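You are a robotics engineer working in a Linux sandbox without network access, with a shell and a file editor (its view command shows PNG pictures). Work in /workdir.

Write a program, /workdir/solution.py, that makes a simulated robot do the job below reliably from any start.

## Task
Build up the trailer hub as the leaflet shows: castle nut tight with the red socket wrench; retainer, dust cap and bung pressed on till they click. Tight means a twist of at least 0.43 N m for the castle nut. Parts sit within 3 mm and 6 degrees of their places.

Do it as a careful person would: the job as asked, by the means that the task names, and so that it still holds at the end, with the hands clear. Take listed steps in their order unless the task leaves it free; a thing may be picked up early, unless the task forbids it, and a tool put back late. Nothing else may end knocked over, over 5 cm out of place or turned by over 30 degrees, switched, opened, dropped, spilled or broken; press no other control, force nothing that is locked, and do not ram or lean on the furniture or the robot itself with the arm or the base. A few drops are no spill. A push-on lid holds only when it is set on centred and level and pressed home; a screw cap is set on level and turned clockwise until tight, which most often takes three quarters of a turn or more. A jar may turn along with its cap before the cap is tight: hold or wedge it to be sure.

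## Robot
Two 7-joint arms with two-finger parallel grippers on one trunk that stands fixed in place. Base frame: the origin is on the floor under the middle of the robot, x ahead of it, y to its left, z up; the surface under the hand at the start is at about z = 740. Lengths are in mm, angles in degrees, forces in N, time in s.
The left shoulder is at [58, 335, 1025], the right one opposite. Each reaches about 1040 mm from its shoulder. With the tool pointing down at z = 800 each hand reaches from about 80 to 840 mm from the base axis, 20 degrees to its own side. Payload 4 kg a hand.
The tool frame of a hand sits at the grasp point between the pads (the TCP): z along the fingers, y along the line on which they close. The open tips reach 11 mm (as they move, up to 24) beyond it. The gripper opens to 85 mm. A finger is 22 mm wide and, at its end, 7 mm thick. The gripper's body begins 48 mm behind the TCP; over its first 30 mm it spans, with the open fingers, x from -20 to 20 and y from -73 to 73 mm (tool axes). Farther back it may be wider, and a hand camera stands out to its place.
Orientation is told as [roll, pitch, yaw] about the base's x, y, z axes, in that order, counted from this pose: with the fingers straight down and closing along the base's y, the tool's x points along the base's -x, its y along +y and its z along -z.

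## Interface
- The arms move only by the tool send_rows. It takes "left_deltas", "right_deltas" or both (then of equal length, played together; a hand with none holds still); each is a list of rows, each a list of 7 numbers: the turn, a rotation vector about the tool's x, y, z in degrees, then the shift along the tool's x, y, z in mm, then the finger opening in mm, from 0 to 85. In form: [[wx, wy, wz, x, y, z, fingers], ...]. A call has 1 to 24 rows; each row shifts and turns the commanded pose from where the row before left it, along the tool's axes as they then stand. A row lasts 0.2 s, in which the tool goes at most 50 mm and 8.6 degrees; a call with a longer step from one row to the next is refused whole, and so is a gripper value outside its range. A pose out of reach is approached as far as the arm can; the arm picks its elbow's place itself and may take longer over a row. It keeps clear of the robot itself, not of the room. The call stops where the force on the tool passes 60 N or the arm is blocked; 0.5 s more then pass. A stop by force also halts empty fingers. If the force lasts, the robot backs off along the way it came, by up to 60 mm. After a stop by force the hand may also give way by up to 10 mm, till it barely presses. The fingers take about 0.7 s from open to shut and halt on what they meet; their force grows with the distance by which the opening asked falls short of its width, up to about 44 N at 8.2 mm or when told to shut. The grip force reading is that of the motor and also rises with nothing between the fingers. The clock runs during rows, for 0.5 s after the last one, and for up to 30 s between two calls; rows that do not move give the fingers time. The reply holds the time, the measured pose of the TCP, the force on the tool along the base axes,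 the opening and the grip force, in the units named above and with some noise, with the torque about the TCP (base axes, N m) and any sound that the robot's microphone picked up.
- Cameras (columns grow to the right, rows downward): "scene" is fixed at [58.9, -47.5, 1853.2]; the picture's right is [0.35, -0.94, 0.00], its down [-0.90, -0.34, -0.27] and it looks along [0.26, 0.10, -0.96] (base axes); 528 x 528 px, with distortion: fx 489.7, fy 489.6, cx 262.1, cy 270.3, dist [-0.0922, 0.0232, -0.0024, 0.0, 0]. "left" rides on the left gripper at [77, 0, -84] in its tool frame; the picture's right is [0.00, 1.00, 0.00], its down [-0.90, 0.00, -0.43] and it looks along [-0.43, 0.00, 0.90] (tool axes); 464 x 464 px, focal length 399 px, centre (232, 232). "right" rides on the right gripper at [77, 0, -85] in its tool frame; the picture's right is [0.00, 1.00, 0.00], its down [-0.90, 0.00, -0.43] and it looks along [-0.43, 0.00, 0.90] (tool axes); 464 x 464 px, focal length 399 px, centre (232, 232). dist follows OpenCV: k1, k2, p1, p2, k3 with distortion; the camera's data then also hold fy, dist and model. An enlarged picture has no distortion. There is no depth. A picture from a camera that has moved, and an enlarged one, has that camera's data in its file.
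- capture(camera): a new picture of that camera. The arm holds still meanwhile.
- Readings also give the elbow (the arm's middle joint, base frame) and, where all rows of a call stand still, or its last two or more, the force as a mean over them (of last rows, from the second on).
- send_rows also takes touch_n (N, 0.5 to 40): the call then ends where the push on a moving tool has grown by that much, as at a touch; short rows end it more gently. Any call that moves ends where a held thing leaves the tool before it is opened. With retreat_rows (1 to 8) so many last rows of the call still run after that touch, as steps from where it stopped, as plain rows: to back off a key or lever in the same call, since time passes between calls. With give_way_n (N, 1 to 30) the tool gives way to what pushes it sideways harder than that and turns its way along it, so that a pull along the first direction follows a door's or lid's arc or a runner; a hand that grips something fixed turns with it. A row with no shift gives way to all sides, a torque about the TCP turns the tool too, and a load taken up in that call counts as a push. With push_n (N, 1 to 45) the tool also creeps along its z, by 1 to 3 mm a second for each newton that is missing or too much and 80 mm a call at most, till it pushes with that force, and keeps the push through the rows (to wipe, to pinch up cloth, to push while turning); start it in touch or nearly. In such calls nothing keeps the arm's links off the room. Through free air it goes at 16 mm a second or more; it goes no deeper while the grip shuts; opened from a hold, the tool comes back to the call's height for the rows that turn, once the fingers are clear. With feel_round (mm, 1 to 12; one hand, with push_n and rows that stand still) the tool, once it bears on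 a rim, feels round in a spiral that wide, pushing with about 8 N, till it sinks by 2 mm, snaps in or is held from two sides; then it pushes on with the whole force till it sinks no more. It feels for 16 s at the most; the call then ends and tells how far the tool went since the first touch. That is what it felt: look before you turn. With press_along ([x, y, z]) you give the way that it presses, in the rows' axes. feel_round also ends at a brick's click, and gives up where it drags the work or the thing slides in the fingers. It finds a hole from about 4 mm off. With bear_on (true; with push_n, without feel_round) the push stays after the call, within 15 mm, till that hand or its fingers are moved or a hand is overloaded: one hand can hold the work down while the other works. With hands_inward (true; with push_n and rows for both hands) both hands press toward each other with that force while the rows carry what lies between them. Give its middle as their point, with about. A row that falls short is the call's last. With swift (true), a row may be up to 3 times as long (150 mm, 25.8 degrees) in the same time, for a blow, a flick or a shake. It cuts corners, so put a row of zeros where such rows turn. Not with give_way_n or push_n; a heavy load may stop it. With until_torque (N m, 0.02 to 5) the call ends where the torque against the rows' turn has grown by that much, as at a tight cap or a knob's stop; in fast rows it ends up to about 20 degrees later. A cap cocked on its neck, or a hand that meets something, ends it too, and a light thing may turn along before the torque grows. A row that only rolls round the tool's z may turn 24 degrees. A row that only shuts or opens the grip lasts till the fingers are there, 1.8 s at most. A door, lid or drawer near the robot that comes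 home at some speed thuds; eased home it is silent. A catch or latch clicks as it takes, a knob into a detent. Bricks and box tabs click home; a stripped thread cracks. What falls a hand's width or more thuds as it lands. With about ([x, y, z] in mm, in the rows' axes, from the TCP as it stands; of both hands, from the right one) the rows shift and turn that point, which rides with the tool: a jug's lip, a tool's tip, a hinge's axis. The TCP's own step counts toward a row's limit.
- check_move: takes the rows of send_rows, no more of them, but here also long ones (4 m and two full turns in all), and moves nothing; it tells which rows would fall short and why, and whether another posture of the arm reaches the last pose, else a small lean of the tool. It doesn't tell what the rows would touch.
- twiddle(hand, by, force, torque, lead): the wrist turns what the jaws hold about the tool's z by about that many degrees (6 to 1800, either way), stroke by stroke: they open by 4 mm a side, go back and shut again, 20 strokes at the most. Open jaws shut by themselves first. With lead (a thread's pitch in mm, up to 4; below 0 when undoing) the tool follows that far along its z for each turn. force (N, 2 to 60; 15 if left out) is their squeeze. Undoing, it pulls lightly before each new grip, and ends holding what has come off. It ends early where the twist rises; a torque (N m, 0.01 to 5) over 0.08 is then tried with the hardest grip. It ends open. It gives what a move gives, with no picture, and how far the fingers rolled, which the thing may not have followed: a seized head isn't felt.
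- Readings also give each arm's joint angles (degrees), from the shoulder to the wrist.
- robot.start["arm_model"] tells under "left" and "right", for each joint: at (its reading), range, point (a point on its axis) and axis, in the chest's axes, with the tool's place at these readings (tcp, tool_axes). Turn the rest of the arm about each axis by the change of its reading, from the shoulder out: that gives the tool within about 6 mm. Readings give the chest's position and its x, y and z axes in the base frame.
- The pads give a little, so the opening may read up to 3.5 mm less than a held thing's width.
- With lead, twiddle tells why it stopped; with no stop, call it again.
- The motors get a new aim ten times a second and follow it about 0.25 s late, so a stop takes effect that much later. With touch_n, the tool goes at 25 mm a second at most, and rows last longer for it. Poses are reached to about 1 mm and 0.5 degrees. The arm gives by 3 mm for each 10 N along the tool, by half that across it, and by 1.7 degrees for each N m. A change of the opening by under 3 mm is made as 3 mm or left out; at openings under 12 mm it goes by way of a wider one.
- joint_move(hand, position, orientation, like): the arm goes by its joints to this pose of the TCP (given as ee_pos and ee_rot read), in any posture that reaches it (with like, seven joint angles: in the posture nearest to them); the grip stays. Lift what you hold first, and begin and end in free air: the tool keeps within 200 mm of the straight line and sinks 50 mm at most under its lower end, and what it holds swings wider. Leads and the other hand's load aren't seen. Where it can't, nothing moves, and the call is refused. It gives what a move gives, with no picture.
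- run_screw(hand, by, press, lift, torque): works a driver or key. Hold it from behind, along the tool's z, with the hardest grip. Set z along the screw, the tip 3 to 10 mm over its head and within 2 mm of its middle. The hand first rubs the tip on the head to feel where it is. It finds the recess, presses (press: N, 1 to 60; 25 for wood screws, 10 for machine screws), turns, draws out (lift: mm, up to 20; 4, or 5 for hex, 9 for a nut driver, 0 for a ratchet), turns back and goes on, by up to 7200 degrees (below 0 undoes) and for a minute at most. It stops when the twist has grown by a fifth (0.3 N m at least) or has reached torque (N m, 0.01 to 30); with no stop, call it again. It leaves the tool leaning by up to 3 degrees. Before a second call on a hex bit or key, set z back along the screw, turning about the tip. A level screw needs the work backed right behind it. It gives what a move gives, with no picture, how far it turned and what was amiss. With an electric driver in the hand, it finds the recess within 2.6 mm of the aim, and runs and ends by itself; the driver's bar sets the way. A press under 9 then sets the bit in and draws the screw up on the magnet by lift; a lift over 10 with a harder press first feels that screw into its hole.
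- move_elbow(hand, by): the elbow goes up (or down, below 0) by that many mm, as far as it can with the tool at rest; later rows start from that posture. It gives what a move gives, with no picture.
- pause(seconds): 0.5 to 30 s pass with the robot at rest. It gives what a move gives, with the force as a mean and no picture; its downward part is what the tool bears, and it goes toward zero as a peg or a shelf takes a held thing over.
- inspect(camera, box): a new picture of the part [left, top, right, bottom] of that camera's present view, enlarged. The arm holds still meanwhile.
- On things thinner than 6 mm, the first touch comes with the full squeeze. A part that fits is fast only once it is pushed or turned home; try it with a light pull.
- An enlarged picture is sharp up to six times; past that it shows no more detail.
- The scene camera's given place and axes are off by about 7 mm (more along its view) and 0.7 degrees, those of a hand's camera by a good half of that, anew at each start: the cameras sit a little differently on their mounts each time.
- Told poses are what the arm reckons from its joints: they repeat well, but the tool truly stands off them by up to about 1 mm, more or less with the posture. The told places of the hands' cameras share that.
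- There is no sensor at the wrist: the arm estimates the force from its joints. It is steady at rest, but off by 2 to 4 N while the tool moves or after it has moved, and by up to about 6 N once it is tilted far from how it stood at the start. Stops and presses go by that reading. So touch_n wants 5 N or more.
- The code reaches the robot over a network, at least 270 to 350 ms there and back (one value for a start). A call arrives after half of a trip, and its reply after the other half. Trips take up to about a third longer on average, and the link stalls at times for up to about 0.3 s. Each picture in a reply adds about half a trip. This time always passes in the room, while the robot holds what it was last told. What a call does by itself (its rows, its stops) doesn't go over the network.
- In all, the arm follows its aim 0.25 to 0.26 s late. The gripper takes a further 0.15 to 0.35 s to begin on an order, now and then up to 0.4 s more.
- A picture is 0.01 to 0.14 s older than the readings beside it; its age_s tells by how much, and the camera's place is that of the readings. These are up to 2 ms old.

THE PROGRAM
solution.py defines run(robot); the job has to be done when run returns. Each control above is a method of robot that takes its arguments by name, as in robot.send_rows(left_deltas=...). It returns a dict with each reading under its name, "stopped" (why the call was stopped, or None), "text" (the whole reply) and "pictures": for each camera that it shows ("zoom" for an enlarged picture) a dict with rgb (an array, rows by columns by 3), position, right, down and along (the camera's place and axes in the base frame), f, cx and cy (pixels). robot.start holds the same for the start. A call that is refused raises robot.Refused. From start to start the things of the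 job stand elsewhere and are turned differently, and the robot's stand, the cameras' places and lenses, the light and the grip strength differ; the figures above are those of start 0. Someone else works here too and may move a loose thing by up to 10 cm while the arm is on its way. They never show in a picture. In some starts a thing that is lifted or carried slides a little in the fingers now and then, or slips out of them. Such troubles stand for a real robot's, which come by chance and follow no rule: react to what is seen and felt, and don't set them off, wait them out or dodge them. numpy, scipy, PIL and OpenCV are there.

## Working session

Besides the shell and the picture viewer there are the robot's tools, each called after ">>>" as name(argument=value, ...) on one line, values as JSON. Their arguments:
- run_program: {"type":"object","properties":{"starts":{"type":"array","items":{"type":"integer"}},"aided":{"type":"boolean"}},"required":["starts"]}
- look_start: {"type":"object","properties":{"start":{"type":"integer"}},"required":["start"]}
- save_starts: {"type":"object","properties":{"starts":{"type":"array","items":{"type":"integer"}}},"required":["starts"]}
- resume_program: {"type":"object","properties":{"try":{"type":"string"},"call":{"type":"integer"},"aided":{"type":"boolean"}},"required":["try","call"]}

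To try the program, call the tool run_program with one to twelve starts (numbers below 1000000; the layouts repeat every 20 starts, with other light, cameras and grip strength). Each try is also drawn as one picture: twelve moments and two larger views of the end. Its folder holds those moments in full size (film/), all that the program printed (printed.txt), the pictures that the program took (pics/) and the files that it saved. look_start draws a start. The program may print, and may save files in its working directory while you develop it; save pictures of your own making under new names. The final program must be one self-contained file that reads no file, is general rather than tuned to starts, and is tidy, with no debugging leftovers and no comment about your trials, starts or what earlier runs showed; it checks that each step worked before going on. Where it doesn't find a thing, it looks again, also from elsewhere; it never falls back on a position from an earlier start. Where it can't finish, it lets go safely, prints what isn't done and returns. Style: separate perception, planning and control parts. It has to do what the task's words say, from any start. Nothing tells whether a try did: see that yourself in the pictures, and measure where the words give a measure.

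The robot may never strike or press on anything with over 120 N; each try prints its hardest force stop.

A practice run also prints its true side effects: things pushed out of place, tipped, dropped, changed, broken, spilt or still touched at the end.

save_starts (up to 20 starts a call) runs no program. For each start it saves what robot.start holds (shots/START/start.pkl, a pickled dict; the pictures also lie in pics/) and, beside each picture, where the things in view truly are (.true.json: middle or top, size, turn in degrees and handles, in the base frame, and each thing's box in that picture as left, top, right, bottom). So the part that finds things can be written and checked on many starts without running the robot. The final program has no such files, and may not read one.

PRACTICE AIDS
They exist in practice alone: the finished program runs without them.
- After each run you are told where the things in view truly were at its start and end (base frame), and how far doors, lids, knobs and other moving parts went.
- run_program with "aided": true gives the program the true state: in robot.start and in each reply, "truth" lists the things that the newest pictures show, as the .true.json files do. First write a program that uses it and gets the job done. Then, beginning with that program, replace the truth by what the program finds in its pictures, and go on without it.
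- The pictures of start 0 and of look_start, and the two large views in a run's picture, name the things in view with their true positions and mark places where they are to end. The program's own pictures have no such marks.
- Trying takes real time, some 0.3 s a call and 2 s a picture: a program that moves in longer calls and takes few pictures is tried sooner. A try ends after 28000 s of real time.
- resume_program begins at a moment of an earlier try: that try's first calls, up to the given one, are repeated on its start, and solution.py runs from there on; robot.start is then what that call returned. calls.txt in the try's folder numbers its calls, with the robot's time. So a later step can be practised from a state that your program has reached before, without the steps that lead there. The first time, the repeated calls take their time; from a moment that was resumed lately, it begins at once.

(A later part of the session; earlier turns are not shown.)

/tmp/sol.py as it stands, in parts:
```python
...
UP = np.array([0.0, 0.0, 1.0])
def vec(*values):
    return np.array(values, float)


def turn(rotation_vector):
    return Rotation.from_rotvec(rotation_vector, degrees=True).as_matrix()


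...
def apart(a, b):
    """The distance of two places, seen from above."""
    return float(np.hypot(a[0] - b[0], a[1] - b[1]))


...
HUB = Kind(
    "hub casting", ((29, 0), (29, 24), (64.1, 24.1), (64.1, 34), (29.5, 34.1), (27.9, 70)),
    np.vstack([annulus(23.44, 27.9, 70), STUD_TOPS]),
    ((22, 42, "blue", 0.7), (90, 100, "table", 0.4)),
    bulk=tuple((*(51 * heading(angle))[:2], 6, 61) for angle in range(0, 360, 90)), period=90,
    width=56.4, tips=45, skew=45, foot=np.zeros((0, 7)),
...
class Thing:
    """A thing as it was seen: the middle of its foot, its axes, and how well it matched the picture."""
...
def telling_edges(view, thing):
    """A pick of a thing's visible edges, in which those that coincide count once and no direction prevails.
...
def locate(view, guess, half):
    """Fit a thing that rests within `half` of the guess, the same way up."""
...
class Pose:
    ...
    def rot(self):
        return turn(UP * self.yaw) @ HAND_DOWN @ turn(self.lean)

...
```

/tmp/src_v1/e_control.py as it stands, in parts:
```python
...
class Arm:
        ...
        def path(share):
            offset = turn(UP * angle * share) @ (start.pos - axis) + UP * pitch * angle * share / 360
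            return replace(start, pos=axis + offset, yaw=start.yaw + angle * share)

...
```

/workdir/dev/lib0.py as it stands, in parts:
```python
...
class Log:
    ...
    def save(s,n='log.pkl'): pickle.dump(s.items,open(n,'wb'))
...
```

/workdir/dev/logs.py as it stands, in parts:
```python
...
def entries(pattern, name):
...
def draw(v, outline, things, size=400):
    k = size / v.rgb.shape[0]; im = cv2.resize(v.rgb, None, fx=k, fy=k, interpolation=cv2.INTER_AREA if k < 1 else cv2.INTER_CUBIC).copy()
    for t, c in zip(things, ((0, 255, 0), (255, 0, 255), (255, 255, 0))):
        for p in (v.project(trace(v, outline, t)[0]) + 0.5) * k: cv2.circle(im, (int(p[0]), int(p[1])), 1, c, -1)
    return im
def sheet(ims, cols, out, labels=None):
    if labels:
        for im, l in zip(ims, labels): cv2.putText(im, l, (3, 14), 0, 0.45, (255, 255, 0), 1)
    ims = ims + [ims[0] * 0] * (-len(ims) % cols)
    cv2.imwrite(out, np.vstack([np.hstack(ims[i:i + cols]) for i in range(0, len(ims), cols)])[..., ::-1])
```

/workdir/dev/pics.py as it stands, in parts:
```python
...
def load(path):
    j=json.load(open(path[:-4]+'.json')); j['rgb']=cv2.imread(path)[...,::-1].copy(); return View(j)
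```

>>> run_program(starts=[0,1,2,3,4,5,6,7,8,9,10,11], aided=true)

```text
start 0: the program ran to its end; ended at 966 s after 360 calls; force stops 0; side effects: axle nut on the floor; picture: runs/044_start0/film.png
truly, at the start (base frame, mm): grease seal middle [604.0, 178.0, 744.0], turned 43.0 degrees; large bearing middle [652.0, 421.0, 747.0], turned 26.0 degrees; hub casting middle [384.0, 294.0, 775.0], turned -169.0 degrees; small bearing middle [601.0, 302.0, 747.0], turned -155.0 degrees; spindle washer middle [370.0, 10.0, 760.0], turned -90.0 degrees; castle nut middle [279.0, 25.0, 747.0], turned 102.0 degrees; nut retainer middle [296.0, -225.0, 746.0], turned 55.0 degrees; dust cap middle [341.0, 102.0, 759.0], turned -121.0 degrees; rubber bung middle [514.0, 10.0, 747.0], turned -176.0 degrees; red socket wrench middle [552.0, -115.0, 779.0], turned -115.0 degrees; trailer hub leaflet middle [779.0, 132.0, 873.0], turned -83.0 degrees
truly, at the end (base frame, mm): grease seal middle [604.0, 178.0, 744.0], turned 43.0 degrees; large bearing middle [652.0, 421.0, 747.0], turned 26.0 degrees; hub casting middle [384.0, 294.0, 775.0], turned -78.0 degrees; small bearing middle [601.0, 302.0, 747.0], turned -155.0 degrees; spindle washer middle [358.0, 5.0, 758.0], turned -73.0 degrees; castle nut middle [-260.0, -368.0, 7.0], turned 42.0 degrees; nut retainer middle [296.0, -225.0, 746.0], turned 55.0 degrees; dust cap middle [300.0, 156.0, 759.0], turned -90.0 degrees; rubber bung middle [506.0, 5.0, 747.0], turned 173.0 degrees
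done

start 1: the program ran to its end; ended at 1304 s after 484 calls; force stops 0; side effects: none; picture: runs/044_start1/film.png
truly, at the start (base frame, mm): grease seal middle [427.0, 334.0, 744.0], turned 51.0 degrees; large bearing middle [388.0, 157.0, 747.0], turned 66.0 degrees; hub casting middle [513.0, 179.0, 775.0], turned -5.0 degrees; small bearing middle [632.0, 407.0, 747.0], turned -15.0 degrees; spindle washer middle [470.0, -90.0, 760.0], turned -90.0 degrees; castle nut middle [719.0, 1.0, 747.0], turned 129.0 degrees; nut retainer middle [448.0, -8.0, 746.0], turned 52.0 degrees; dust cap middle [584.0, -230.0, 759.0], turned 29.0 degrees; rubber bung middle [516.0, -372.0, 747.0], turned 126.0 degrees
truly, at the end (base frame, mm): grease seal middle [427.0, 334.0, 744.0], turned 51.0 degrees; large bearing middle [388.0, 157.0, 747.0], turned 66.0 degrees; hub casting middle [473.0, -516.0, 775.0], turned 54.0 degrees; small bearing middle [632.0, 407.0, 747.0], turned -15.0 degrees; spindle washer middle [470.0, -90.0, 760.0], turned -90.0 degrees; castle nut middle [760.0, -61.0, 747.0], turned 130.0 degrees; nut retainer middle [448.0, -8.0, 746.0], turned 52.0 degrees; dust cap middle [586.0, -233.0, 759.0], turned 30.0 degrees; rubber bung middle [516.0, -372.0, 747.0], turned 126.0 degrees; red socket wrench middle [694.0, -319.0, 779.0], turned -114.0 degrees
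the hub casting can't be grasped

start 2: the program ran to its end; ended at 892 s after 342 calls; force stops 0; side effects: none; picture: runs/044_start2/film.png
truly, at the start (base frame, mm): grease seal middle [420.0, 236.0, 744.0], turned -170.0 degrees; large bearing middle [283.0, 174.0, 747.0], turned 13.0 degrees; hub casting middle [425.0, 386.0, 775.0], turned -27.0 degrees; small bearing middle [291.0, 406.0, 747.0], turned 40.0 degrees; spindle washer middle [320.0, -90.0, 760.0], turned -90.0 degrees; castle nut middle [402.0, -62.0, 747.0], turned 33.0 degrees; nut retainer middle [269.0, -192.0, 746.0], turned -75.0 degrees; dust cap middle [303.0, -290.0, 759.0], turned 9.0 degrees; rubber bung middle [481.0, -131.0, 747.0], turned -53.0 degrees; red socket wrench middle [495.0, -286.0, 779.0], turned -102.0 degrees
truly, at the end (base frame, mm): grease seal middle [420.0, 236.0, 744.0], turned -170.0 degrees; large bearing middle [283.0, 174.0, 747.0], turned 13.0 degrees; hub casting middle [425.0, 386.0, 775.0], turned -27.0 degrees; small bearing middle [291.0, 406.0, 747.0], turned 40.0 degrees; spindle washer middle [320.0, -90.0, 760.0], turned -90.0 degrees; castle nut middle [394.0, -83.0, 747.0], turned 78.0 degrees; nut retainer middle [269.0, -192.0, 746.0], turned -75.0 degrees; dust cap middle [303.0, -290.0, 759.0], turned 9.0 degrees; rubber bung middle [550.0, -190.0, 750.0], turned -24.0 degrees; red socket wrench middle [487.0, -272.0, 779.0], turned 76.0 degrees
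done

start 3: the program ran to its end; ended at 683 s after 316 calls; force stops 0; side effects: none; picture: runs/044_start3/film.png
truly, at the start (base frame, mm): grease seal middle [371.0, 58.0, 744.0], turned 30.0 degrees; large bearing middle [605.0, 149.0, 747.0], turned -60.0 degrees; hub casting middle [461.0, 200.0, 775.0], turned 21.0 degrees; small bearing middle [483.0, 354.0, 747.0], turned -139.0 degrees; spindle washer middle [420.0, -140.0, 760.0], turned -90.0 degrees; castle nut middle [358.0, -87.0, 747.0], turned 48.0 degrees; nut retainer middle [510.0, -236.0, 746.0], turned 118.0 degrees; dust cap middle [386.0, -253.0, 759.0], turned 164.0 degrees; rubber bung middle [617.0, -194.0, 747.0], turned -100.0 degrees; red socket wrench middle [597.0, -336.0, 779.0], turned -107.0 degrees
truly, at the end (base frame, mm): grease seal middle [371.0, 58.0, 744.0], turned 30.0 degrees; large bearing middle [605.0, 149.0, 747.0], turned -60.0 degrees; hub casting middle [461.0, 200.0, 775.0], turned 21.0 degrees; small bearing middle [483.0, 354.0, 747.0], turned -139.0 degrees; spindle washer middle [420.0, -140.0, 760.0], turned -90.0 degrees; castle nut middle [358.0, -87.0, 747.0], turned 48.0 degrees; nut retainer middle [510.0, -236.0, 746.0], turned 118.0 degrees; dust cap middle [386.0, -253.0, 759.0], turned 164.0 degrees; rubber bung middle [617.0, -194.0, 747.0], turned -100.0 degrees
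the red socket wrench isn't to be seen

start 4: the program ran to its end; ended at 855 s after 351 calls; force stops 0; side effects: none; picture: runs/044_start4/film.png
truly, at the start (base frame, mm): grease seal middle [396.0, 99.0, 744.0], turned 150.0 degrees; large bearing middle [388.0, -45.0, 747.0], turned 68.0 degrees; hub casting middle [472.0, 335.0, 775.0], turned 36.0 degrees; small bearing middle [485.0, 169.0, 747.0], turned 5.0 degrees; spindle washer middle [420.0, -140.0, 760.0], turned -90.0 degrees; castle nut middle [371.0, -218.0, 747.0], turned 163.0 degrees; nut retainer middle [573.0, -216.0, 746.0], turned 108.0 degrees; dust cap middle [481.0, -246.0, 759.0], turned -21.0 degrees; rubber bung middle [573.0, -145.0, 747.0], turned 88.0 degrees; red socket wrench middle [537.0, -368.0, 779.0], turned -104.0 degrees
truly, at the end (base frame, mm): grease seal middle [396.0, 99.0, 744.0], turned 150.0 degrees; large bearing middle [388.0, -45.0, 747.0], turned 68.0 degrees; hub casting middle [476.0, 334.0, 775.0], turned 37.0 degrees; small bearing middle [473.0, 173.0, 747.0], turned -15.0 degrees; spindle washer middle [480.0, -183.0, 742.0], turned -125.0 degrees; castle nut middle [371.0, -218.0, 747.0], turned 163.0 degrees; nut retainer middle [573.0, -216.0, 746.0], turned 108.0 degrees; dust cap middle [509.0, -309.0, 759.0], turned -33.0 degrees; rubber bung middle [597.0, -189.0, 747.0], turned -175.0 degrees; red socket wrench middle [537.0, -368.0, 779.0], turned -104.0 degrees
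done

start 5: the program ran to its end; ended at 582 s after 272 calls; force stops 0; side effects: axle body is still touched; picture: runs/044_start5/film.png
truly, at the start (base frame, mm): grease seal middle [305.0, 168.0, 744.0], turned -99.0 degrees; large bearing middle [272.0, 343.0, 747.0], turned 162.0 degrees; hub casting middle [459.0, 186.0, 775.0], turned 55.0 degrees; small bearing middle [350.0, 325.0, 747.0], turned -85.0 degrees; spindle washer middle [320.0, -140.0, 760.0], turned -90.0 degrees; castle nut middle [580.0, 5.0, 747.0], turned 58.0 degrees; nut retainer middle [471.0, -163.0, 746.0], turned 110.0 degrees; dust cap middle [299.0, -274.0, 759.0], turned -4.0 degrees; rubber bung middle [544.0, -67.0, 747.0], turned 47.0 degrees; red socket wrench middle [564.0, -317.0, 779.0], turned -89.0 degrees; trailer hub leaflet middle [744.0, 8.0, 873.0], turned -85.0 degrees
truly, at the end (base frame, mm): grease seal middle [305.0, 168.0, 744.0], turned -99.0 degrees; large bearing middle [272.0, 343.0, 747.0], turned 162.0 degrees; hub casting middle [135.0, -244.0, 775.0], turned -34.0 degrees; small bearing middle [350.0, 325.0, 747.0], turned -85.0 degrees; spindle washer middle [312.0, -143.0, 759.0], turned -74.0 degrees; castle nut middle [580.0, 5.0, 747.0], turned 58.0 degrees; nut retainer middle [437.0, -231.0, 746.0], turned 106.0 degrees; dust cap middle [299.0, -274.0, 759.0], turned -4.0 degrees; rubber bung middle [606.0, -66.0, 747.0], turned -46.0 degrees; red socket wrench middle [564.0, -317.0, 779.0], turned -89.0 degrees
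the hub casting isn't to be seen

start 6: the program ran to its end; ended at 929 s after 366 calls; force stops 0; side effects: none; picture: runs/044_start6/film.png
truly, at the start (base frame, mm): grease seal middle [368.0, 46.0, 744.0], turned -139.0 degrees; large bearing middle [483.0, 178.0, 747.0], turned -71.0 degrees; hub casting middle [525.0, 337.0, 775.0], turned 174.0 degrees; small bearing middle [414.0, 161.0, 747.0], turned 64.0 degrees; spindle washer middle [420.0, -90.0, 760.0], turned -90.0 degrees; castle nut middle [595.0, -128.0, 747.0], turned -70.0 degrees; nut retainer middle [389.0, -249.0, 746.0], turned 130.0 degrees; dust cap middle [482.0, -233.0, 759.0], turned -149.0 degrees; rubber bung middle [354.0, -122.0, 747.0], turned 136.0 degrees; red socket wrench middle [637.0, -283.0, 779.0], turned -97.0 degrees
truly, at the end (base frame, mm): grease seal middle [368.0, 46.0, 744.0], turned -139.0 degrees; large bearing middle [483.0, 178.0, 747.0], turned -71.0 degrees; hub casting middle [525.0, 337.0, 775.0], turned 174.0 degrees; small bearing middle [414.0, 161.0, 747.0], turned 64.0 degrees; spindle washer middle [420.0, -90.0, 760.0], turned -90.0 degrees; nut retainer middle [389.0, -249.0, 746.0], turned 130.0 degrees; dust cap middle [482.0, -233.0, 759.0], turned -149.0 degrees; rubber bung middle [354.0, -122.0, 747.0], turned 136.0 degrees; red socket wrench middle [637.0, -285.0, 779.0], turned 83.0 degrees
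done

start 7: the program ran to its end; ended at 882 s after 365 calls; force stops 0; side effects: none; picture: runs/044_start7/film.png
truly, at the start (base frame, mm): grease seal middle [332.0, -4.0, 744.0], turned -108.0 degrees; large bearing middle [403.0, 82.0, 747.0], turned -60.0 degrees; hub casting middle [538.0, 218.0, 775.0], turned 77.0 degrees; small bearing middle [404.0, 272.0, 747.0], turned 67.0 degrees; spindle washer middle [370.0, -190.0, 760.0], turned -90.0 degrees; castle nut middle [620.0, -114.0, 747.0], turned 34.0 degrees; nut retainer middle [436.0, -322.0, 746.0], turned -72.0 degrees; dust cap middle [374.0, -427.0, 759.0], turned 113.0 degrees; rubber bung middle [307.0, -105.0, 747.0], turned 136.0 degrees; red socket wrench middle [531.0, -262.0, 779.0], turned -124.0 degrees; trailer hub leaflet middle [773.0, -162.0, 873.0], turned -86.0 degrees
truly, at the end (base frame, mm): grease seal middle [332.0, -4.0, 744.0], turned -108.0 degrees; large bearing middle [403.0, 82.0, 747.0], turned -60.0 degrees; hub casting middle [538.0, 218.0, 775.0], turned 77.0 degrees; small bearing middle [404.0, 272.0, 747.0], turned 67.0 degrees; spindle washer middle [370.0, -190.0, 760.0], turned -90.0 degrees; castle nut middle [620.0, -114.0, 747.0], turned 34.0 degrees; nut retainer middle [436.0, -322.0, 746.0], turned -72.0 degrees; dust cap middle [374.0, -427.0, 759.0], turned 113.0 degrees; rubber bung middle [307.0, -105.0, 747.0], turned 136.0 degrees; red socket wrench middle [530.0, -262.0, 779.0], turned -124.0 degrees
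done

start 8: the program ran to its end; ended at 1510 s after 565 calls; force stops 0; side effects: none; picture: runs/044_start8/film.png
truly, at the start (base frame, mm): grease seal middle [393.0, 391.0, 744.0], turned 26.0 degrees; large bearing middle [437.0, 79.0, 747.0], turned 171.0 degrees; hub casting middle [613.0, 269.0, 775.0], turned -44.0 degrees; small bearing middle [581.0, 98.0, 747.0], turned 35.0 degrees; spindle washer middle [420.0, -190.0, 760.0], turned -90.0 degrees; castle nut middle [543.0, -192.0, 747.0], turned -25.0 degrees; nut retainer middle [436.0, -291.0, 746.0], turned 5.0 degrees; dust cap middle [673.0, -107.0, 759.0], turned 62.0 degrees; rubber bung middle [550.0, -442.0, 747.0], turned -129.0 degrees; red socket wrench middle [476.0, -413.0, 779.0], turned -83.0 degrees
truly, at the end (base frame, mm): grease seal middle [393.0, 391.0, 744.0], turned 26.0 degrees; large bearing middle [437.0, 79.0, 747.0], turned 171.0 degrees; hub casting middle [618.0, 275.0, 775.0], turned -97.0 degrees; small bearing middle [581.0, 98.0, 747.0], turned 35.0 degrees; spindle washer middle [420.0, -190.0, 760.0], turned -90.0 degrees; castle nut middle [536.0, -175.0, 747.0], turned -6.0 degrees; nut retainer middle [436.0, -291.0, 746.0], turned 5.0 degrees; dust cap middle [689.0, -89.0, 759.0], turned 67.0 degrees; rubber bung middle [550.0, -442.0, 747.0], turned -129.0 degrees; red socket wrench middle [476.0, -413.0, 779.0], turned -83.0 degrees
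the hub casting can't be grasped

start 9: the program ran to its end; ended at 1017 s after 437 calls; force stops 0; side effects: none; picture: runs/044_start9/film.png
truly, at the start (base frame, mm): grease seal middle [554.0, 64.0, 744.0], turned 62.0 degrees; large bearing middle [380.0, 5.0, 747.0], turned 30.0 degrees; hub casting middle [571.0, 206.0, 775.0], turned 38.0 degrees; small bearing middle [372.0, 248.0, 747.0], turned 147.0 degrees; spindle washer middle [420.0, -240.0, 760.0], turned -90.0 degrees; castle nut middle [396.0, -78.0, 747.0], turned -15.0 degrees; nut retainer middle [340.0, -107.0, 746.0], turned -63.0 degrees; dust cap middle [646.0, -177.0, 759.0], turned 90.0 degrees; rubber bung middle [558.0, -237.0, 747.0], turned 178.0 degrees; red socket wrench middle [581.0, -462.0, 779.0], turned -51.0 degrees
truly, at the end (base frame, mm): grease seal middle [554.0, 64.0, 744.0], turned 62.0 degrees; large bearing middle [380.0, 5.0, 747.0], turned 30.0 degrees; hub casting middle [571.0, 206.0, 775.0], turned 38.0 degrees; small bearing middle [372.0, 248.0, 747.0], turned 147.0 degrees; spindle washer middle [420.0, -240.0, 760.0], turned -90.0 degrees; castle nut middle [396.0, -78.0, 747.0], turned -15.0 degrees; nut retainer middle [340.0, -107.0, 746.0], turned -63.0 degrees; dust cap middle [646.0, -164.0, 759.0], turned 82.0 degrees; rubber bung middle [554.0, -237.0, 747.0], turned -176.0 degrees; red socket wrench middle [581.0, -460.0, 779.0], turned -51.0 degrees
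done

start 10: the program ran to its end; ended at 1264 s after 427 calls; force stops 0; side effects: none; picture: runs/044_start10/film.png
truly, at the start (base frame, mm): grease seal middle [572.0, 166.0, 744.0], turned 101.0 degrees; large bearing middle [270.0, 80.0, 747.0], turned 68.0 degrees; hub casting middle [380.0, 277.0, 775.0], turned -78.0 degrees; small bearing middle [283.0, 156.0, 747.0], turned -166.0 degrees; spindle washer middle [320.0, -40.0, 760.0], turned -90.0 degrees; castle nut middle [438.0, -166.0, 747.0], turned 151.0 degrees; nut retainer middle [299.0, -250.0, 746.0], turned -102.0 degrees; dust cap middle [528.0, -9.0, 759.0], turned -69.0 degrees; rubber bung middle [461.0, -98.0, 747.0], turned 83.0 degrees; red socket wrench middle [563.0, -202.0, 779.0], turned -89.0 degrees
truly, at the end (base frame, mm): grease seal middle [572.0, 166.0, 744.0], turned 101.0 degrees; large bearing middle [270.0, 80.0, 747.0], turned 68.0 degrees; hub casting middle [429.0, 99.0, 814.0], turned -16.0 degrees; small bearing middle [283.0, 156.0, 747.0], turned -166.0 degrees; spindle washer middle [320.0, -40.0, 760.0], turned -90.0 degrees; castle nut middle [438.0, -166.0, 747.0], turned 151.0 degrees; nut retainer middle [299.0, -250.0, 746.0], turned -102.0 degrees; dust cap middle [528.0, -9.0, 759.0], turned -69.0 degrees; rubber bung middle [461.0, -98.0, 747.0], turned 83.0 degrees
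the hub casting isn't to be seen

start 11: the program ran to its end; ended at 1171 s after 428 calls; force stops 0; side effects: none; picture: runs/044_start11/film.png
truly, at the start (base frame, mm): grease seal middle [412.0, 87.0, 744.0], turned -69.0 degrees; large bearing middle [461.0, 203.0, 747.0], turned -106.0 degrees; hub casting middle [682.0, 248.0, 775.0], turned 178.0 degrees; small bearing middle [549.0, 336.0, 747.0], turned -60.0 degrees; spindle washer middle [470.0, -140.0, 760.0], turned -90.0 degrees; castle nut middle [653.0, -280.0, 747.0], turned -138.0 degrees; nut retainer middle [422.0, -1.0, 746.0], turned -35.0 degrees; dust cap middle [622.0, -138.0, 759.0], turned 18.0 degrees; rubber bung middle [491.0, 45.0, 747.0], turned 106.0 degrees; red socket wrench middle [569.0, -262.0, 779.0], turned -86.0 degrees
truly, at the end (base frame, mm): grease seal middle [412.0, 87.0, 744.0], turned -69.0 degrees; large bearing middle [461.0, 203.0, 747.0], turned -106.0 degrees; hub casting middle [682.0, 248.0, 775.0], turned 178.0 degrees; small bearing middle [549.0, 336.0, 747.0], turned -60.0 degrees; spindle washer middle [470.0, -140.0, 760.0], turned -90.0 degrees; castle nut middle [653.0, -280.0, 747.0], turned -138.0 degrees; nut retainer middle [422.0, -1.0, 746.0], turned -35.0 degrees; dust cap middle [625.0, -138.0, 759.0], turned 19.0 degrees; rubber bung middle [491.0, 45.0, 747.0], turned 106.0 degrees
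the red socket wrench isn't to be seen
```

```bash
cd /workdir; for s in 0 1 2 3 4 5 6 7 8 9 10 11; do echo "=== $s"; grep 'DROP\|  tip \|missed\|  grasp\|left the tool\|fallen.*\] \(0\.[89]\|1\.\)' runs/044_start$s/dbg.txt | awk '/DROP/{printf "\n%s %s r%s h%s: ", $1, $3, $(NF-2), $NF} / tip /{printf "tip(%s) ", $4} /  grasp/{printf "g(%s,%s) ", $(NF-4), $NF} /missed/{printf "MISS "} /left the tool/{printf "SLIP "} /fallen/{printf "%s ", $NF}' | cut -c1-330; echo; done
```

```text
=== 0
g(0.0,41) g(0.0,40) 
122 hub r115 h67: t11) g(0.0,28) MISS t11) g(0.0,31) 
203 hub r109 h133: t0) g(0.0,25) 
248 hub r118 h52: t15) g(0.0,-6) MISS t15) g(0.0,-6) MISS t14) g(0.0,-6) MISS t14) g(0.0,-6) MISS t14) g(0.0,32) 
419 hub r117 h138: g(0.0,12) t180) tip(180) MISS tip(180) t180) tip(180) MISS tip(180) MISS t180) tip(180) t0) g(0.0,131) 
908 hub r300 h20: t0) g(0.0,55) 

=== 1
g(0.0,47) g(0.0,43) 
122 hub r130 h60: t0) g(0.0,31) 
159 hub r119 h68: t0) g(0.0,29) 
198 hub r131 h95: t0) g(0.0,28) 
238 hub r106 h134: t0) g(-8.0,29) 
291 hub r98 h140: t0) g(0.0,24) 
338 hub r65 h166: g(0.0,35) tip(180) MISS t179) tip(180) MISS tip(180) MISS g(0.0,75) g(0.0,75) tip(180) MISS g(0.0,75) g(0.0,75) g(0.0,78) g(0.0,75) g(0.0,92) 

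=== 2
g(0.0,86) g(0.0,84) 
128 red r94 h150: t98) g(0.0,5) t98) tip(98) t0) g(0.0,112) 
293 red r272 h24: t0) g(0.0,51) 
326 red r78 h87: t98) g(0.0,17) t98) tip(98) t0) g(0.0,94) 
502 red r79 h82: t87) g(0.0,2) t98) tip(98) t0) g(0.0,56) 
780 red r127 h37: t0) g(0.0,20) 

=== 3
g(0.0,62) g(0.0,64) 
129 red r35 h165: t97) g(0.0,19) MISS t97) g(0.0,15) t98) tip(98) t0) g(0.0,107) 
325 red r320 h24: t98) g(0.0,34) t98) tip(98) t0) g(0.0,115) 
461 red r137 h40: t0) g(0.0,43) 
502 red r32 h164: 

=== 4
g(0.0,86) g(0.0,87) 
122 hub r176 h29: t0) g(0.0,48) 
158 hub r137 h40: t0) g(0.0,28) 
199 hub r132 h130: t0) g(0.0,25) 
240 hub r106 h120: t180) t180) tip(180) MISS tip(180) t11) g(0.0,27) 
519 hub r196 h59: t0) g(0.0,11) 
559 hub r207 h20: t0) g(0.0,11) 
596 hub r134 h45: t8) g(0.0,26) 
629 hub r114 h153: t0) g(0.0,25) g(0.0,29) g(0.0,29) 
734 hub r98 h80: t0) g(0.0,29) 
772 hub r128 h40: t0) g(0.0,33) 

=== 5
g(0.0,73) g(0.0,71) 
127 hub r130 h97: t0) g(0.0,25) 
165 hub r130 h97: t0) g(0.0,42) 
202 hub r130 h96: t0) g(0.0,26) 
246 hub r96 h144: t12) g(0.0,21) 
279 hub r114 h87: t5) g(0.0,35) 
326 hub r113 h122: t0) g(0.0,31) 
370 hub r130 h97: t0) g(0.0,35) 
406 hub r103 h138: 

=== 6
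g(0.0,72) g(0.0,73) 
128 red r313 h24: t0) g(0.0,62) 
168 red r167 h39: t98) g(0.0,34) t98) tip(98) t0) g(0.0,86) 
328 red r282 h24: t98) g(0.0,34) SLIP t98) g(10.0,-6) t98) tip(98) t0) g(0.0,86) 
532 red r370 h23: t0) g(0.0,83) 
584 red r160 h24: t96) g(0.0,32) t98) tip(98) t0) g(0.0,83) 
755 red r202 h24: t98) g(0.0,4) t98) tip(98) t0) g(0.0,86) 

=== 7
g(0.0,73) g(0.0,74) 
132 red r46 h164: t109) g(0.0,11) t98) tip(98) t0) g(0.0,89) 
337 red r17 h165: t98) g(0.0,17) t98) tip(98) t0) g(0.0,87) 
473 red r244 h24: t98) g(0.0,34) t98) tip(98) t0) g(0.0,89) 
605 red r86 h79: t0) g(0.0,9) 
674 red r65 h164: t98) g(0.0,1) t98) tip(98) t0) g(0.0,89) 
833 red r147 h39: t0) g(0.0,45) 

=== 8
g(0.0,95) g(0.0,95) 
121 hub r130 h131: t0) g(0.0,25) 
169 hub r138 h129: t0) g(0.0,29) 
210 hub r88 h164: t180) g(15.0,4) g(0.0,66) tip(180) MISS tip(180) t0) g(0.0,30) 
626 hub r130 h62: t0) g(0.0,33) 
667 hub r130 h61: t11) g(0.0,11) 
703 hub r80 h165: t180) t180) g(25.0,7) t180) tip(180) MISS tip(180) MISS t180) t180) g(0.0,98) t180) g(0.0,101) t180) t180) g(0.0,99) t180) g(0.0,99) t180) g(0.0,100) t180) g(0.0,101) t180) g(0.0,101) t180) g(0.0,100) t180) g(0.0,101) 

=== 9
g(0.0,157) g(0.0,156) 
124 red r285 h24: t0) g(0.0,66) 
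160 red r257 h20: t0) g(0.0,76) 
197 red r182 h34: t0) g(0.0,44) 
232 red r112 h101: t98) g(0.0,16) t98) tip(98) t0) g(0.0,107) 
371 red r39 h164: t98) t98) g(0.0,34) t98) tip(98) SLIP t98) tip(98) t0) g(0.0,107) 
580 red r269 h24: t98) g(0.0,34) t98) tip(98) t0) g(0.0,107) 
710 red r235 h24: t98) g(0.0,29) t98) tip(98) t0) g(0.0,99) 
856 red r102 h59: t98) g(0.0,6) t98) tip(98) t0) g(0.0,107) 

=== 10
g(0.0,64) g(0.0,59) 
119 hub r69 h165: t0) t0) g(0.0,50) 
207 hub r154 h40: t0) g(0.0,42) 
248 hub r130 h63: t0) g(0.0,33) 
280 hub r110 h40: t0) g(0.0,33) 
327 hub r130 h64: t0) g(0.0,26) 
366 hub r130 h130: t0) g(0.0,28) g(0.0,191) g(0.0,203) MISS g(0.0,177) g(0.0,164) MISS g(0.0,203) g(0.0,172) tip(180) t0) g(0.0,236) 
679 hub r15 h166: 

=== 11
g(0.0,37) g(0.0,37) 
130 red r130 h59: t98) g(0.0,-3) MISS t98) g(0.0,-4) MISS t98) g(15.0,-3) MISS t98) g(0.0,-4) t98) tip(98) t0) g(0.0,105) 
392 red r138 h39: t47) g(-25.0,6) t55) tip(55) t0) g(0.0,106) 
547 red r383 h24: t55) tip(55) t0) g(0.0,44) 
638 red r113 h39: t0) g(0.0,18) 
675 red r108 h39: t0) g(0.0,2) 
708 red r8 h164: 
```

```bash
cd /workdir; for s in 0 1 8; do echo "=== $s"; grep -A7 '  tip ' runs/044_start$s/dbg.txt | grep -v 'fits\|fallen' | cut -c1-150; done; echo; grep -A3 'grasp.*gap -6' runs/044_start0/dbg.txt | cut -c1-150 | head -20
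```

```text
=== 0
 609   tip right 180 roll 80 -50.0 104
 630   close 0.24 e(2.2 0.2 0.0 y-36 t180) moved [ 1.5 -0.1  0. ]
 630   missed
--
 666   tip right 180 roll 310 -50.0 104
 681   close 0.31 e(1.1 0.5 0.0 y-35 t180) moved [-0.4 -0.4  0. ]
 695   gripped [-0.6  0.2  0.3] 58.9 [-0.8  0.2  0.3]
 715   set down 3.1 [ 0.1  0.9 -5.1]
 726   tip right 180 roll 263 -50.0 104
 744   close 0.27 e(0.7 0.7 -0.0 y39 t180) moved [1.6 0.9 0. ]
 744   missed
--
 781   tip right 180 roll 94 -50.0 104
 802   close 0.28 e(1.1 -1.7 -0.0 y-0 t180) moved [-0.3 -2.7  0. ]
 802   missed
 810   tip right 180 roll 297 -50.0 104
 827   close 0.33 e(0.6 0.7 0.0 y2 t180) moved [-1.2 -0.3  0. ]
 842   gripped [-0.1  0.2  0.7] 60.1 [1.1 1.4 0.4]
 862   set down -0.4 [ 0.4  2.  -3.5]
 874   grasp right [ 483.8 -364.3  740. ] roll 171 lean 0.0 aside 0 gap 131
 889   close 0.94 e(0.9 0.3 0.0 y-0 t0) moved [-0.9 -0.4  0. ]
=== 1
 453   tip right 180 roll 290 -50.0 104
 469   close 0.29 e(-62.2 -337.8 0.0 y30 t179) moved [-2.1 -0.2  0. ]
 469   missed
 489   tip right 180 roll 80 -50.0 104
 504   close 0.24 e(-60.5 -339.1 0.0 y-9 t179) moved [-0.6 -1.   0. ]
 504   missed
--
 620   tip right 180 roll 262 -50.0 104
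 636   close 0.28 e(-62.4 -338.2 -0.0 y9 t179) moved [-1.9 -0.5  0. ]
 636   missed
--
 821   tip right 180 roll 135 -50.0 104
 834    posture [ 514.2 -504.2  971.4] [ 541.8 -487.2  960. ] [-24.1  55.6  -4.6  40.9   0.1 117.4  -7.4]
 839    posture [ 526.8 -491.7 1000. ] [ 541.8 -487.2  960. ] [ -8.   53.3  16.8  40.3   0.8 117.5  27. ]
 844   missed
=== 8
 458   tip right 180 roll 249 -50.0 104
 474   close 0.26 e(3.1 -3.0 0.0 y32 t180) moved [ 0.2 -3.   0. ]
 474   missed
 480    posture [ 644.4 -393.1  990.8] [ 644.9 -335.  1000. ] [-20.   64.8 -28.2  17.6   1.7 117.4 -55.7]
--
 513   tip right 180 roll 74 -50.0 104
 526    posture [ 607.  -313.8  980.8] [ 598.7 -266.   960. ] [  3.4  58.3   8.8  28.5  -6.8 117.3  -0.4]
 537   close 0.32 e(2.3 -1.2 -0.0 y20 t180) moved [-0.5  0.1  0. ]
 550   gripped [-0.3  0.2  0.5] 60.0 [1.7 1.9 1.5]
 570   set down -1.9 [-2.1 -2.7 -3.7]
 581   grasp right [ 602.8 -378.6  740. ] roll 212 lean 0.0 aside 0 gap 30
--
 852   tip left 180 roll 258 -50.0 104
 863    posture [639.7 308.3 980.3] [639.3 343.3 960. ] [ -8.8  64.  -29.7  19.5  10.8 117.4 -39.6]
 873   close 0.21 e(-137.0 204.1 -0.0 y36 t180) moved [ 0.2 -0.1  0. ]
 873   missed
 880    posture [639.2 336.1 989.9] [ 642.7  270.5 1000. ] [-23.3  70.5 -48.   19.4   2.7 117.4 -69.8]
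--
 914   tip left 180 roll 82 -50.0 104
 927    posture [606.2 251.8 978.4] [598.9 203.9 960. ] [  5.5  59.5  -4.1  26.4  -0.3 117.7 -10.8]
 939   close 0.22 e(-140.3 204.5 0.0 y-11 t180) moved [-3.1 -1.1  0. ]
 939   missed

 253   grasp right [514.1  41.5 747.7] roll 131 lean 0.0 aside 0 gap -6
 269   close 0.73 e(0.7 -0.6 0.4 y0 t15) moved [ 0.3 -0.3  0. ]
 274   missed
 282     fits [(0.93, 1.47, 15, 740), (0.12, 0.45, 164, 740), (0.08, 0.38, 0, 740), (0.04, 0.34, 0, 740), (0.03, 0.33, 180, 740)]
--
 282   grasp right [514.3  41.1 747.7] roll 310 lean 0.0 aside 0 gap -6
 300   close 0.48 e(-0.0 -1.1 0.5 y0 t15) moved [-0.4 -0.5  0. ]
 306   missed
 315     fits [(0.97, 1.52, 15, 740), (0.12, 0.45, 163, 740), (0.06, 0.36, 180, 740), (0.05, 0.35, 180, 740), (0.03, 0.34, 150, 740)]
--
 315   grasp left [514.   41.5 747.7] roll 120 lean 0.0 aside 0 gap -6
 338   close 0.5 e(-0.0 -1.0 0.4 y1 t14) moved [-0.3 -0.7  0. ]
 349   missed
 356     fits [(0.85, 1.37, 15, 740), (0.1, 0.42, 165, 740), (0.1, 0.42, 160, 740), (0.01, 0.31, 180, 740), (0.01, 0.31, 180, 740)]
--
 356   grasp left [513.1  41.6 747.5] roll 299 lean 0.0 aside 0 gap -6
 373   close 0.75 e(-0.4 -0.4 0.3 y1 t14) moved [-0.2 -0.1  0. ]
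 383   missed
 391     fits [(0.87, 1.38, 14, 740), (0.06, 0.37, 169, 740), (0.05, 0.36, 167, 740), (0.05, 0.36, 25, 740), (0.01, 0.31, 180, 740)]
```

```bash
cd /workdir; python3 - <<'E'
from PIL import Image
import glob
ims=[Image.open(sorted(glob.glob('runs/044_start%d/film/*.png'%s))[-1]).convert('RGB') for s in (3,11,5,10)]
print([i.size for i in ims])
w,h=ims[0].size; o=Image.new('RGB',(2*w,2*h))
for k,i in enumerate(ims): o.paste(i,((k%2)*w,(k//2)*h))
o.save('/tmp/ends.png')
E
for s in 3 11; do tail -25 runs/044_start$s/dbg.txt | head -3; grep -A14 'h 164' runs/044_start$s/dbg.txt | tail -15 | cut -c1-150; done
```

```text
[(640, 400), (640, 400), (640, 400), (640, 400)]
 359   carry [925, 925, 924, 904, 885, 865, 845, 829, 810, 810, 810, 810, 810, 810]
 368   set down -0.3 [-0.8  0.7 -3.6]
 379     fits [(0.65, 0.95, 98, 740), (0.63, 0.93, 98, 740), (0.58, 1.03, 99, 741), (0.58, 1.02, 99, 740), (0.23, 0.53, 98, 740)]
 502 DROP red socket wrench r 32 h 164
 504 == take
 506   seen 0.19 over seat 13.8 tilt 6 e(-295.7 188.9 133.5 y69 t151)
 962   fallen? [470.8 141.9 750. ] 0.26 160 740 e(-80.8 148.9 -107.6 y-15 t11)
 977     fits [(-0.07, 0.23, 0, 740), (-0.08, 0.2, 120, 740), (-0.08, 0.19, 134, 740), (-0.09, 0.19, 143, 738), (-0.11, 0.17, 27, 740)]
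 977   fallen? [652.   -1.4 750. ] 0.23 0 740 e(12.0 3.7 -109.0 y-29 t11)
 708 DROP red socket wrench r 8 h 164
 709 == take
 712   seen 0.49 over seat -10.5 tilt 6 e(-2.8 -7.9 0.3 y-1 t11)
 719     fits [(-0.04, 0.26, 180, 750), (-0.07, 0.23, 180, 750), (-0.08, 0.2, 24, 750), (-0.1, 0.18, 168, 740), (-0.1, 0.17, 27, 740)]
 719   fallen? [483.1 -13.4 750. ] 0.26 180 750 e(-94.4 -15.7 -99.0 y-5 t11)
 719     fits [(0.02, 0.32, 150, 740), (-0.05, 0.24, 160, 740), (-0.08, 0.2, 149, 740), (-0.11, 0.16, 166, 740), (-0.18, 0.12, 0, 740)]
 719   fallen? [473.5 140.5 750. ] 0.32 150 740 e(-88.2 146.8 -108.8 y9 t11)
 740     fits [(-0.07, 0.21, 136, 750), (-0.08, 0.2, 120, 750), (-0.11, 0.17, 11, 750), (-0.11, 0.16, 123, 740), (-0.11, 0.16, 109, 740)]
 740   fallen? [651.4  -0.3 750. ] 0.21 136 750 e(19.7 1.4 -102.2 y9 t11)
 740     fits [(-0.15, 0.11, 121, 740), (-0.19, 0.11, 180, 740), (-0.25, 0.05, 180, 740), (-0.29, 0.01, 98, 740), (-0.35, -0.05, 0, 740)]
 740   fallen? [626.  147.6 750. ] 0.11 121 740 e(39.4 81.5 -83.3 y10 t11)
 764     fits [(-0.21, 0.09, 98, 740), (-0.39, -0.18, 139, 740), (-0.39, -0.19, 134, 741), (-0.39, -0.19, 119, 739), (-0.42, -0.12, 55, 740)]
 764   fallen? [ 546.1 -174.   750. ] 0.09 98 740 e(-37.5 -106.8 -131.4 y86 t11)
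 764     fits [(-0.04, 0.25, 154, 740), (-0.04, 0.25, 139, 750), (-0.08, 0.2, 148, 750), (-0.1, 0.17, 151, 742), (-0.11, 0.19, 98, 740)]
 764   fallen? [530.9 -10.4 750. ] 0.25 154 740 e(-11.5 2.7 -108.1 y-1 t11)
```

View /tmp/ends.png

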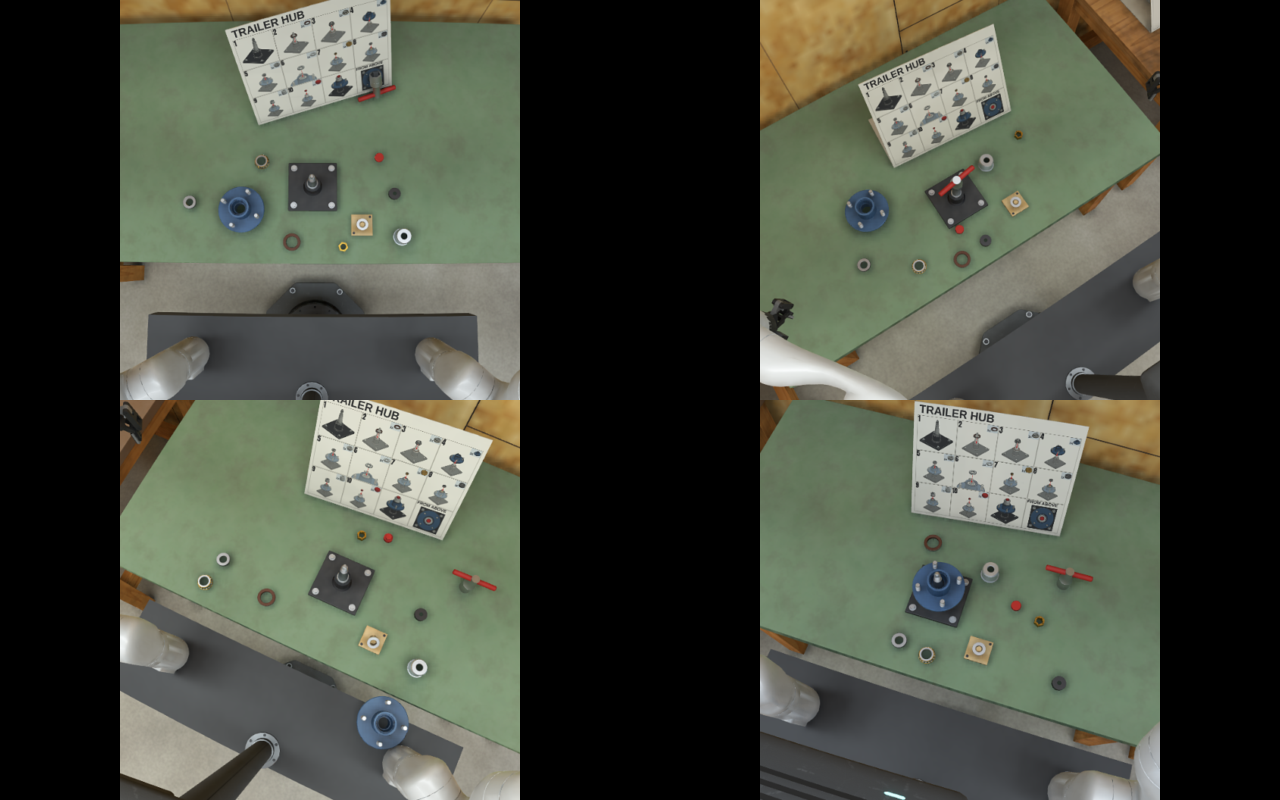

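```bash
cd /workdir; cat dev/pics.py; ls runs/044_start0/pics | wc -l; ls runs/044_start0/pics | tail -60 | head -20; grep -n ' 6[23][0-9]\.[0-9] s\| 68[01]\.[0-9] s' runs/044_start0/calls.txt; cat runs/044_start0/pics/$(ls runs/044_start0/pics | grep json | tail -1) | head -c 700
```

```text
from logs import *
import json
def load(path):
    j=json.load(open(path[:-4]+'.json')); j['rgb']=cv2.imread(path)[...,::-1].copy(); return View(j)
212
278_right.json
278_right.png
279_zoom.json
279_zoom.png
284_zoom.json
284_zoom.png
288_right.json
288_right.png
289_zoom.json
289_zoom.png
291_right.json
291_right.png
292_zoom.json
292_zoom.png
296_right.json
296_right.png
297_zoom.json
297_zoom.png
300_zoom.json
300_zoom.png
237:237 622.8 s send_rows
238:238 624.8 s send_rows
239:239 629.6 s send_rows
240:240 629.9 s inspect
241:241 632.5 s send_rows
242:242 634.1 s send_rows
243:243 638.0 s send_rows
244:244 638.3 s capture
245:245 639.0 s inspect
254:254 680.8 s send_rows
255:255 681.1 s inspect
{"position": [370.4, 368.0, 908.2], "right": [0.9811, 0.1935, -0.0032], "down": [0.1763, -0.8867, 0.4275], "along": [0.0798, -0.4199, -0.9041], "f": 398.7, "cx": 232.0, "cy": 232.0, "age_s": 0.029}
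```

```bash
cd /workdir; cat > /tmp/h.py <<'E'
import sys; sys.path.insert(0,'/workdir/dev')
from pics import *
log=pickle.load(open('/workdir/runs/044_start0/log.pkl','rb'))
ims=[]
for n,t in (('240',640),('255',690),('245',645)):
    v=load(glob.glob('/workdir/runs/044_start0/pics/%s_zoom.png'%n)[0])
    T=[l[3]['hub casting'] for l in log if l[4]<=t][-1]
    th=Thing(HUB,vec(*T['centre'])+35*UP,turn(vec(180,0,0)))
    f=locate(v,th,12); print(T,f.pos,f.match,len(telling_edges(v,f)))
    ims.append(draw(v,telling_edges(v,f),[f],560))
sheet(ims,3,'/tmp/h.png')
E
OMP_NUM_THREADS=1 python3 /tmp/h.py
```

```text
{'name': 'hub casting', 'centre': [438.0, -298.0, 775.0], 'size': [130.0, 130.0, 70.0], 'yaw': 44.0, 'tilt': 180, 'foot_top_z': [740.0, 810.0]} [ 436.2 -310.5  810. ] 0.0 499Traceback (most recent call last):
  File "/tmp/h.py", line 6, in <module>
    v=load(glob.glob('/workdir/runs/044_start0/pics/%s_zoom.png'%n)[0])
           ~~~~~~~~~~~~~~~~~~~~~~~~~~~~~~~~~~~~~~~~~~~~~~~~~~~~~~~~^^^
IndexError: list index out of range
```

View /tmp/h.png

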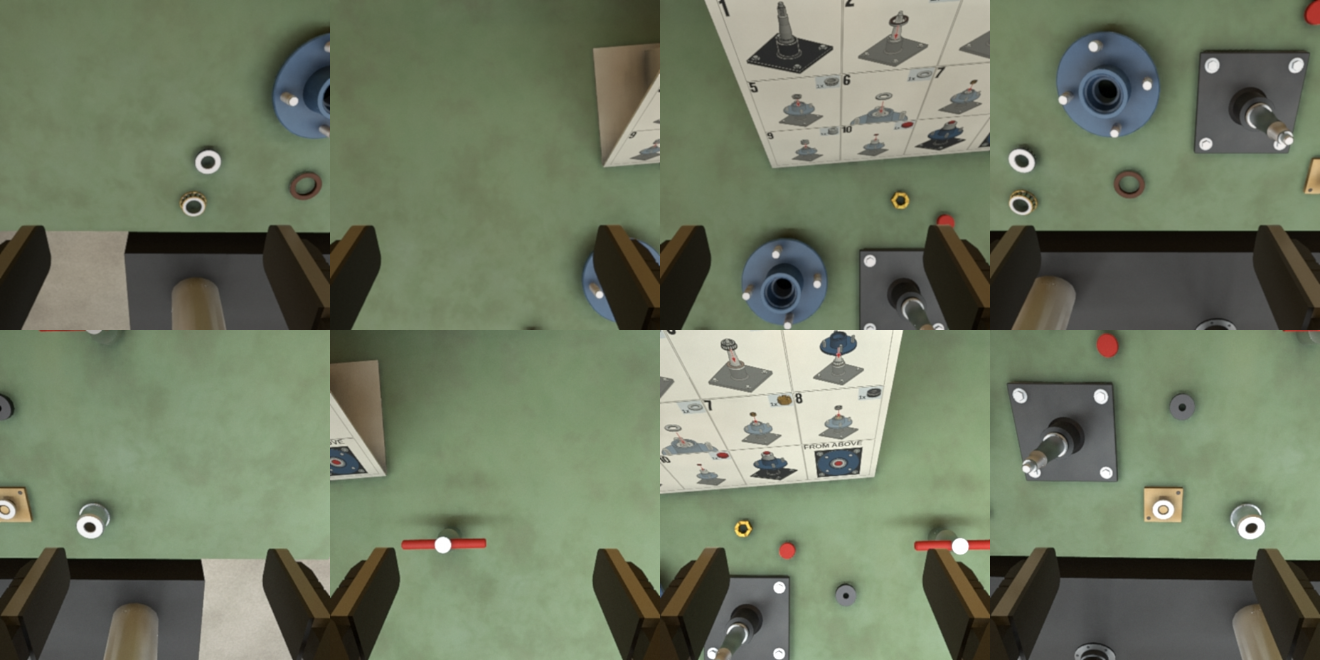

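```bash
cd /workdir; cat > /tmp/h.py <<'E'
import sys; sys.path.insert(0,'/workdir/dev')
from pics import *
log=pickle.load(open('/workdir/runs/044_start0/log.pkl','rb'))
ims=[]
T=[l[3]['hub casting'] for l in log if l[4]<=645][-1]
for f in sorted(glob.glob('/workdir/runs/044_start0/pics/*_zoom.png')):
    v=load(f)
    if v.pos[2]<900 and apart(v.pos,T['centre'])<200 and len(ims)<2 and v.rot[2,2]>-0.6:
        th=Thing(HUB,vec(*T['centre'])+35*UP,turn(vec(180,0,0)))
        g=locate(v,th,12); print(f,g.pos,g.match,len(telling_edges(v,g)))
        ims.append(draw(v,telling_edges(v,g),[g],560))
v=[e for e in entries('044_start0','locate_fallen') if 630<e[4]<670 and apart(e[2][1],T['centre'])<60][0][1]
g=locate(v,th,12); print(g.match); ims.append(draw(v,telling_edges(v,g),[g],560))
sheet(ims,3,'/tmp/h2.png')
E
OMP_NUM_THREADS=1 python3 /tmp/h.py
```

```text
/workdir/runs/044_start0/pics/284_zoom.png [ 435.2 -288.4  810. ] 0.18854415274463007 428
/workdir/runs/044_start0/pics/300_zoom.png [ 438.  -303.3  810. ] 0.2073732718894009 428
0.5
```

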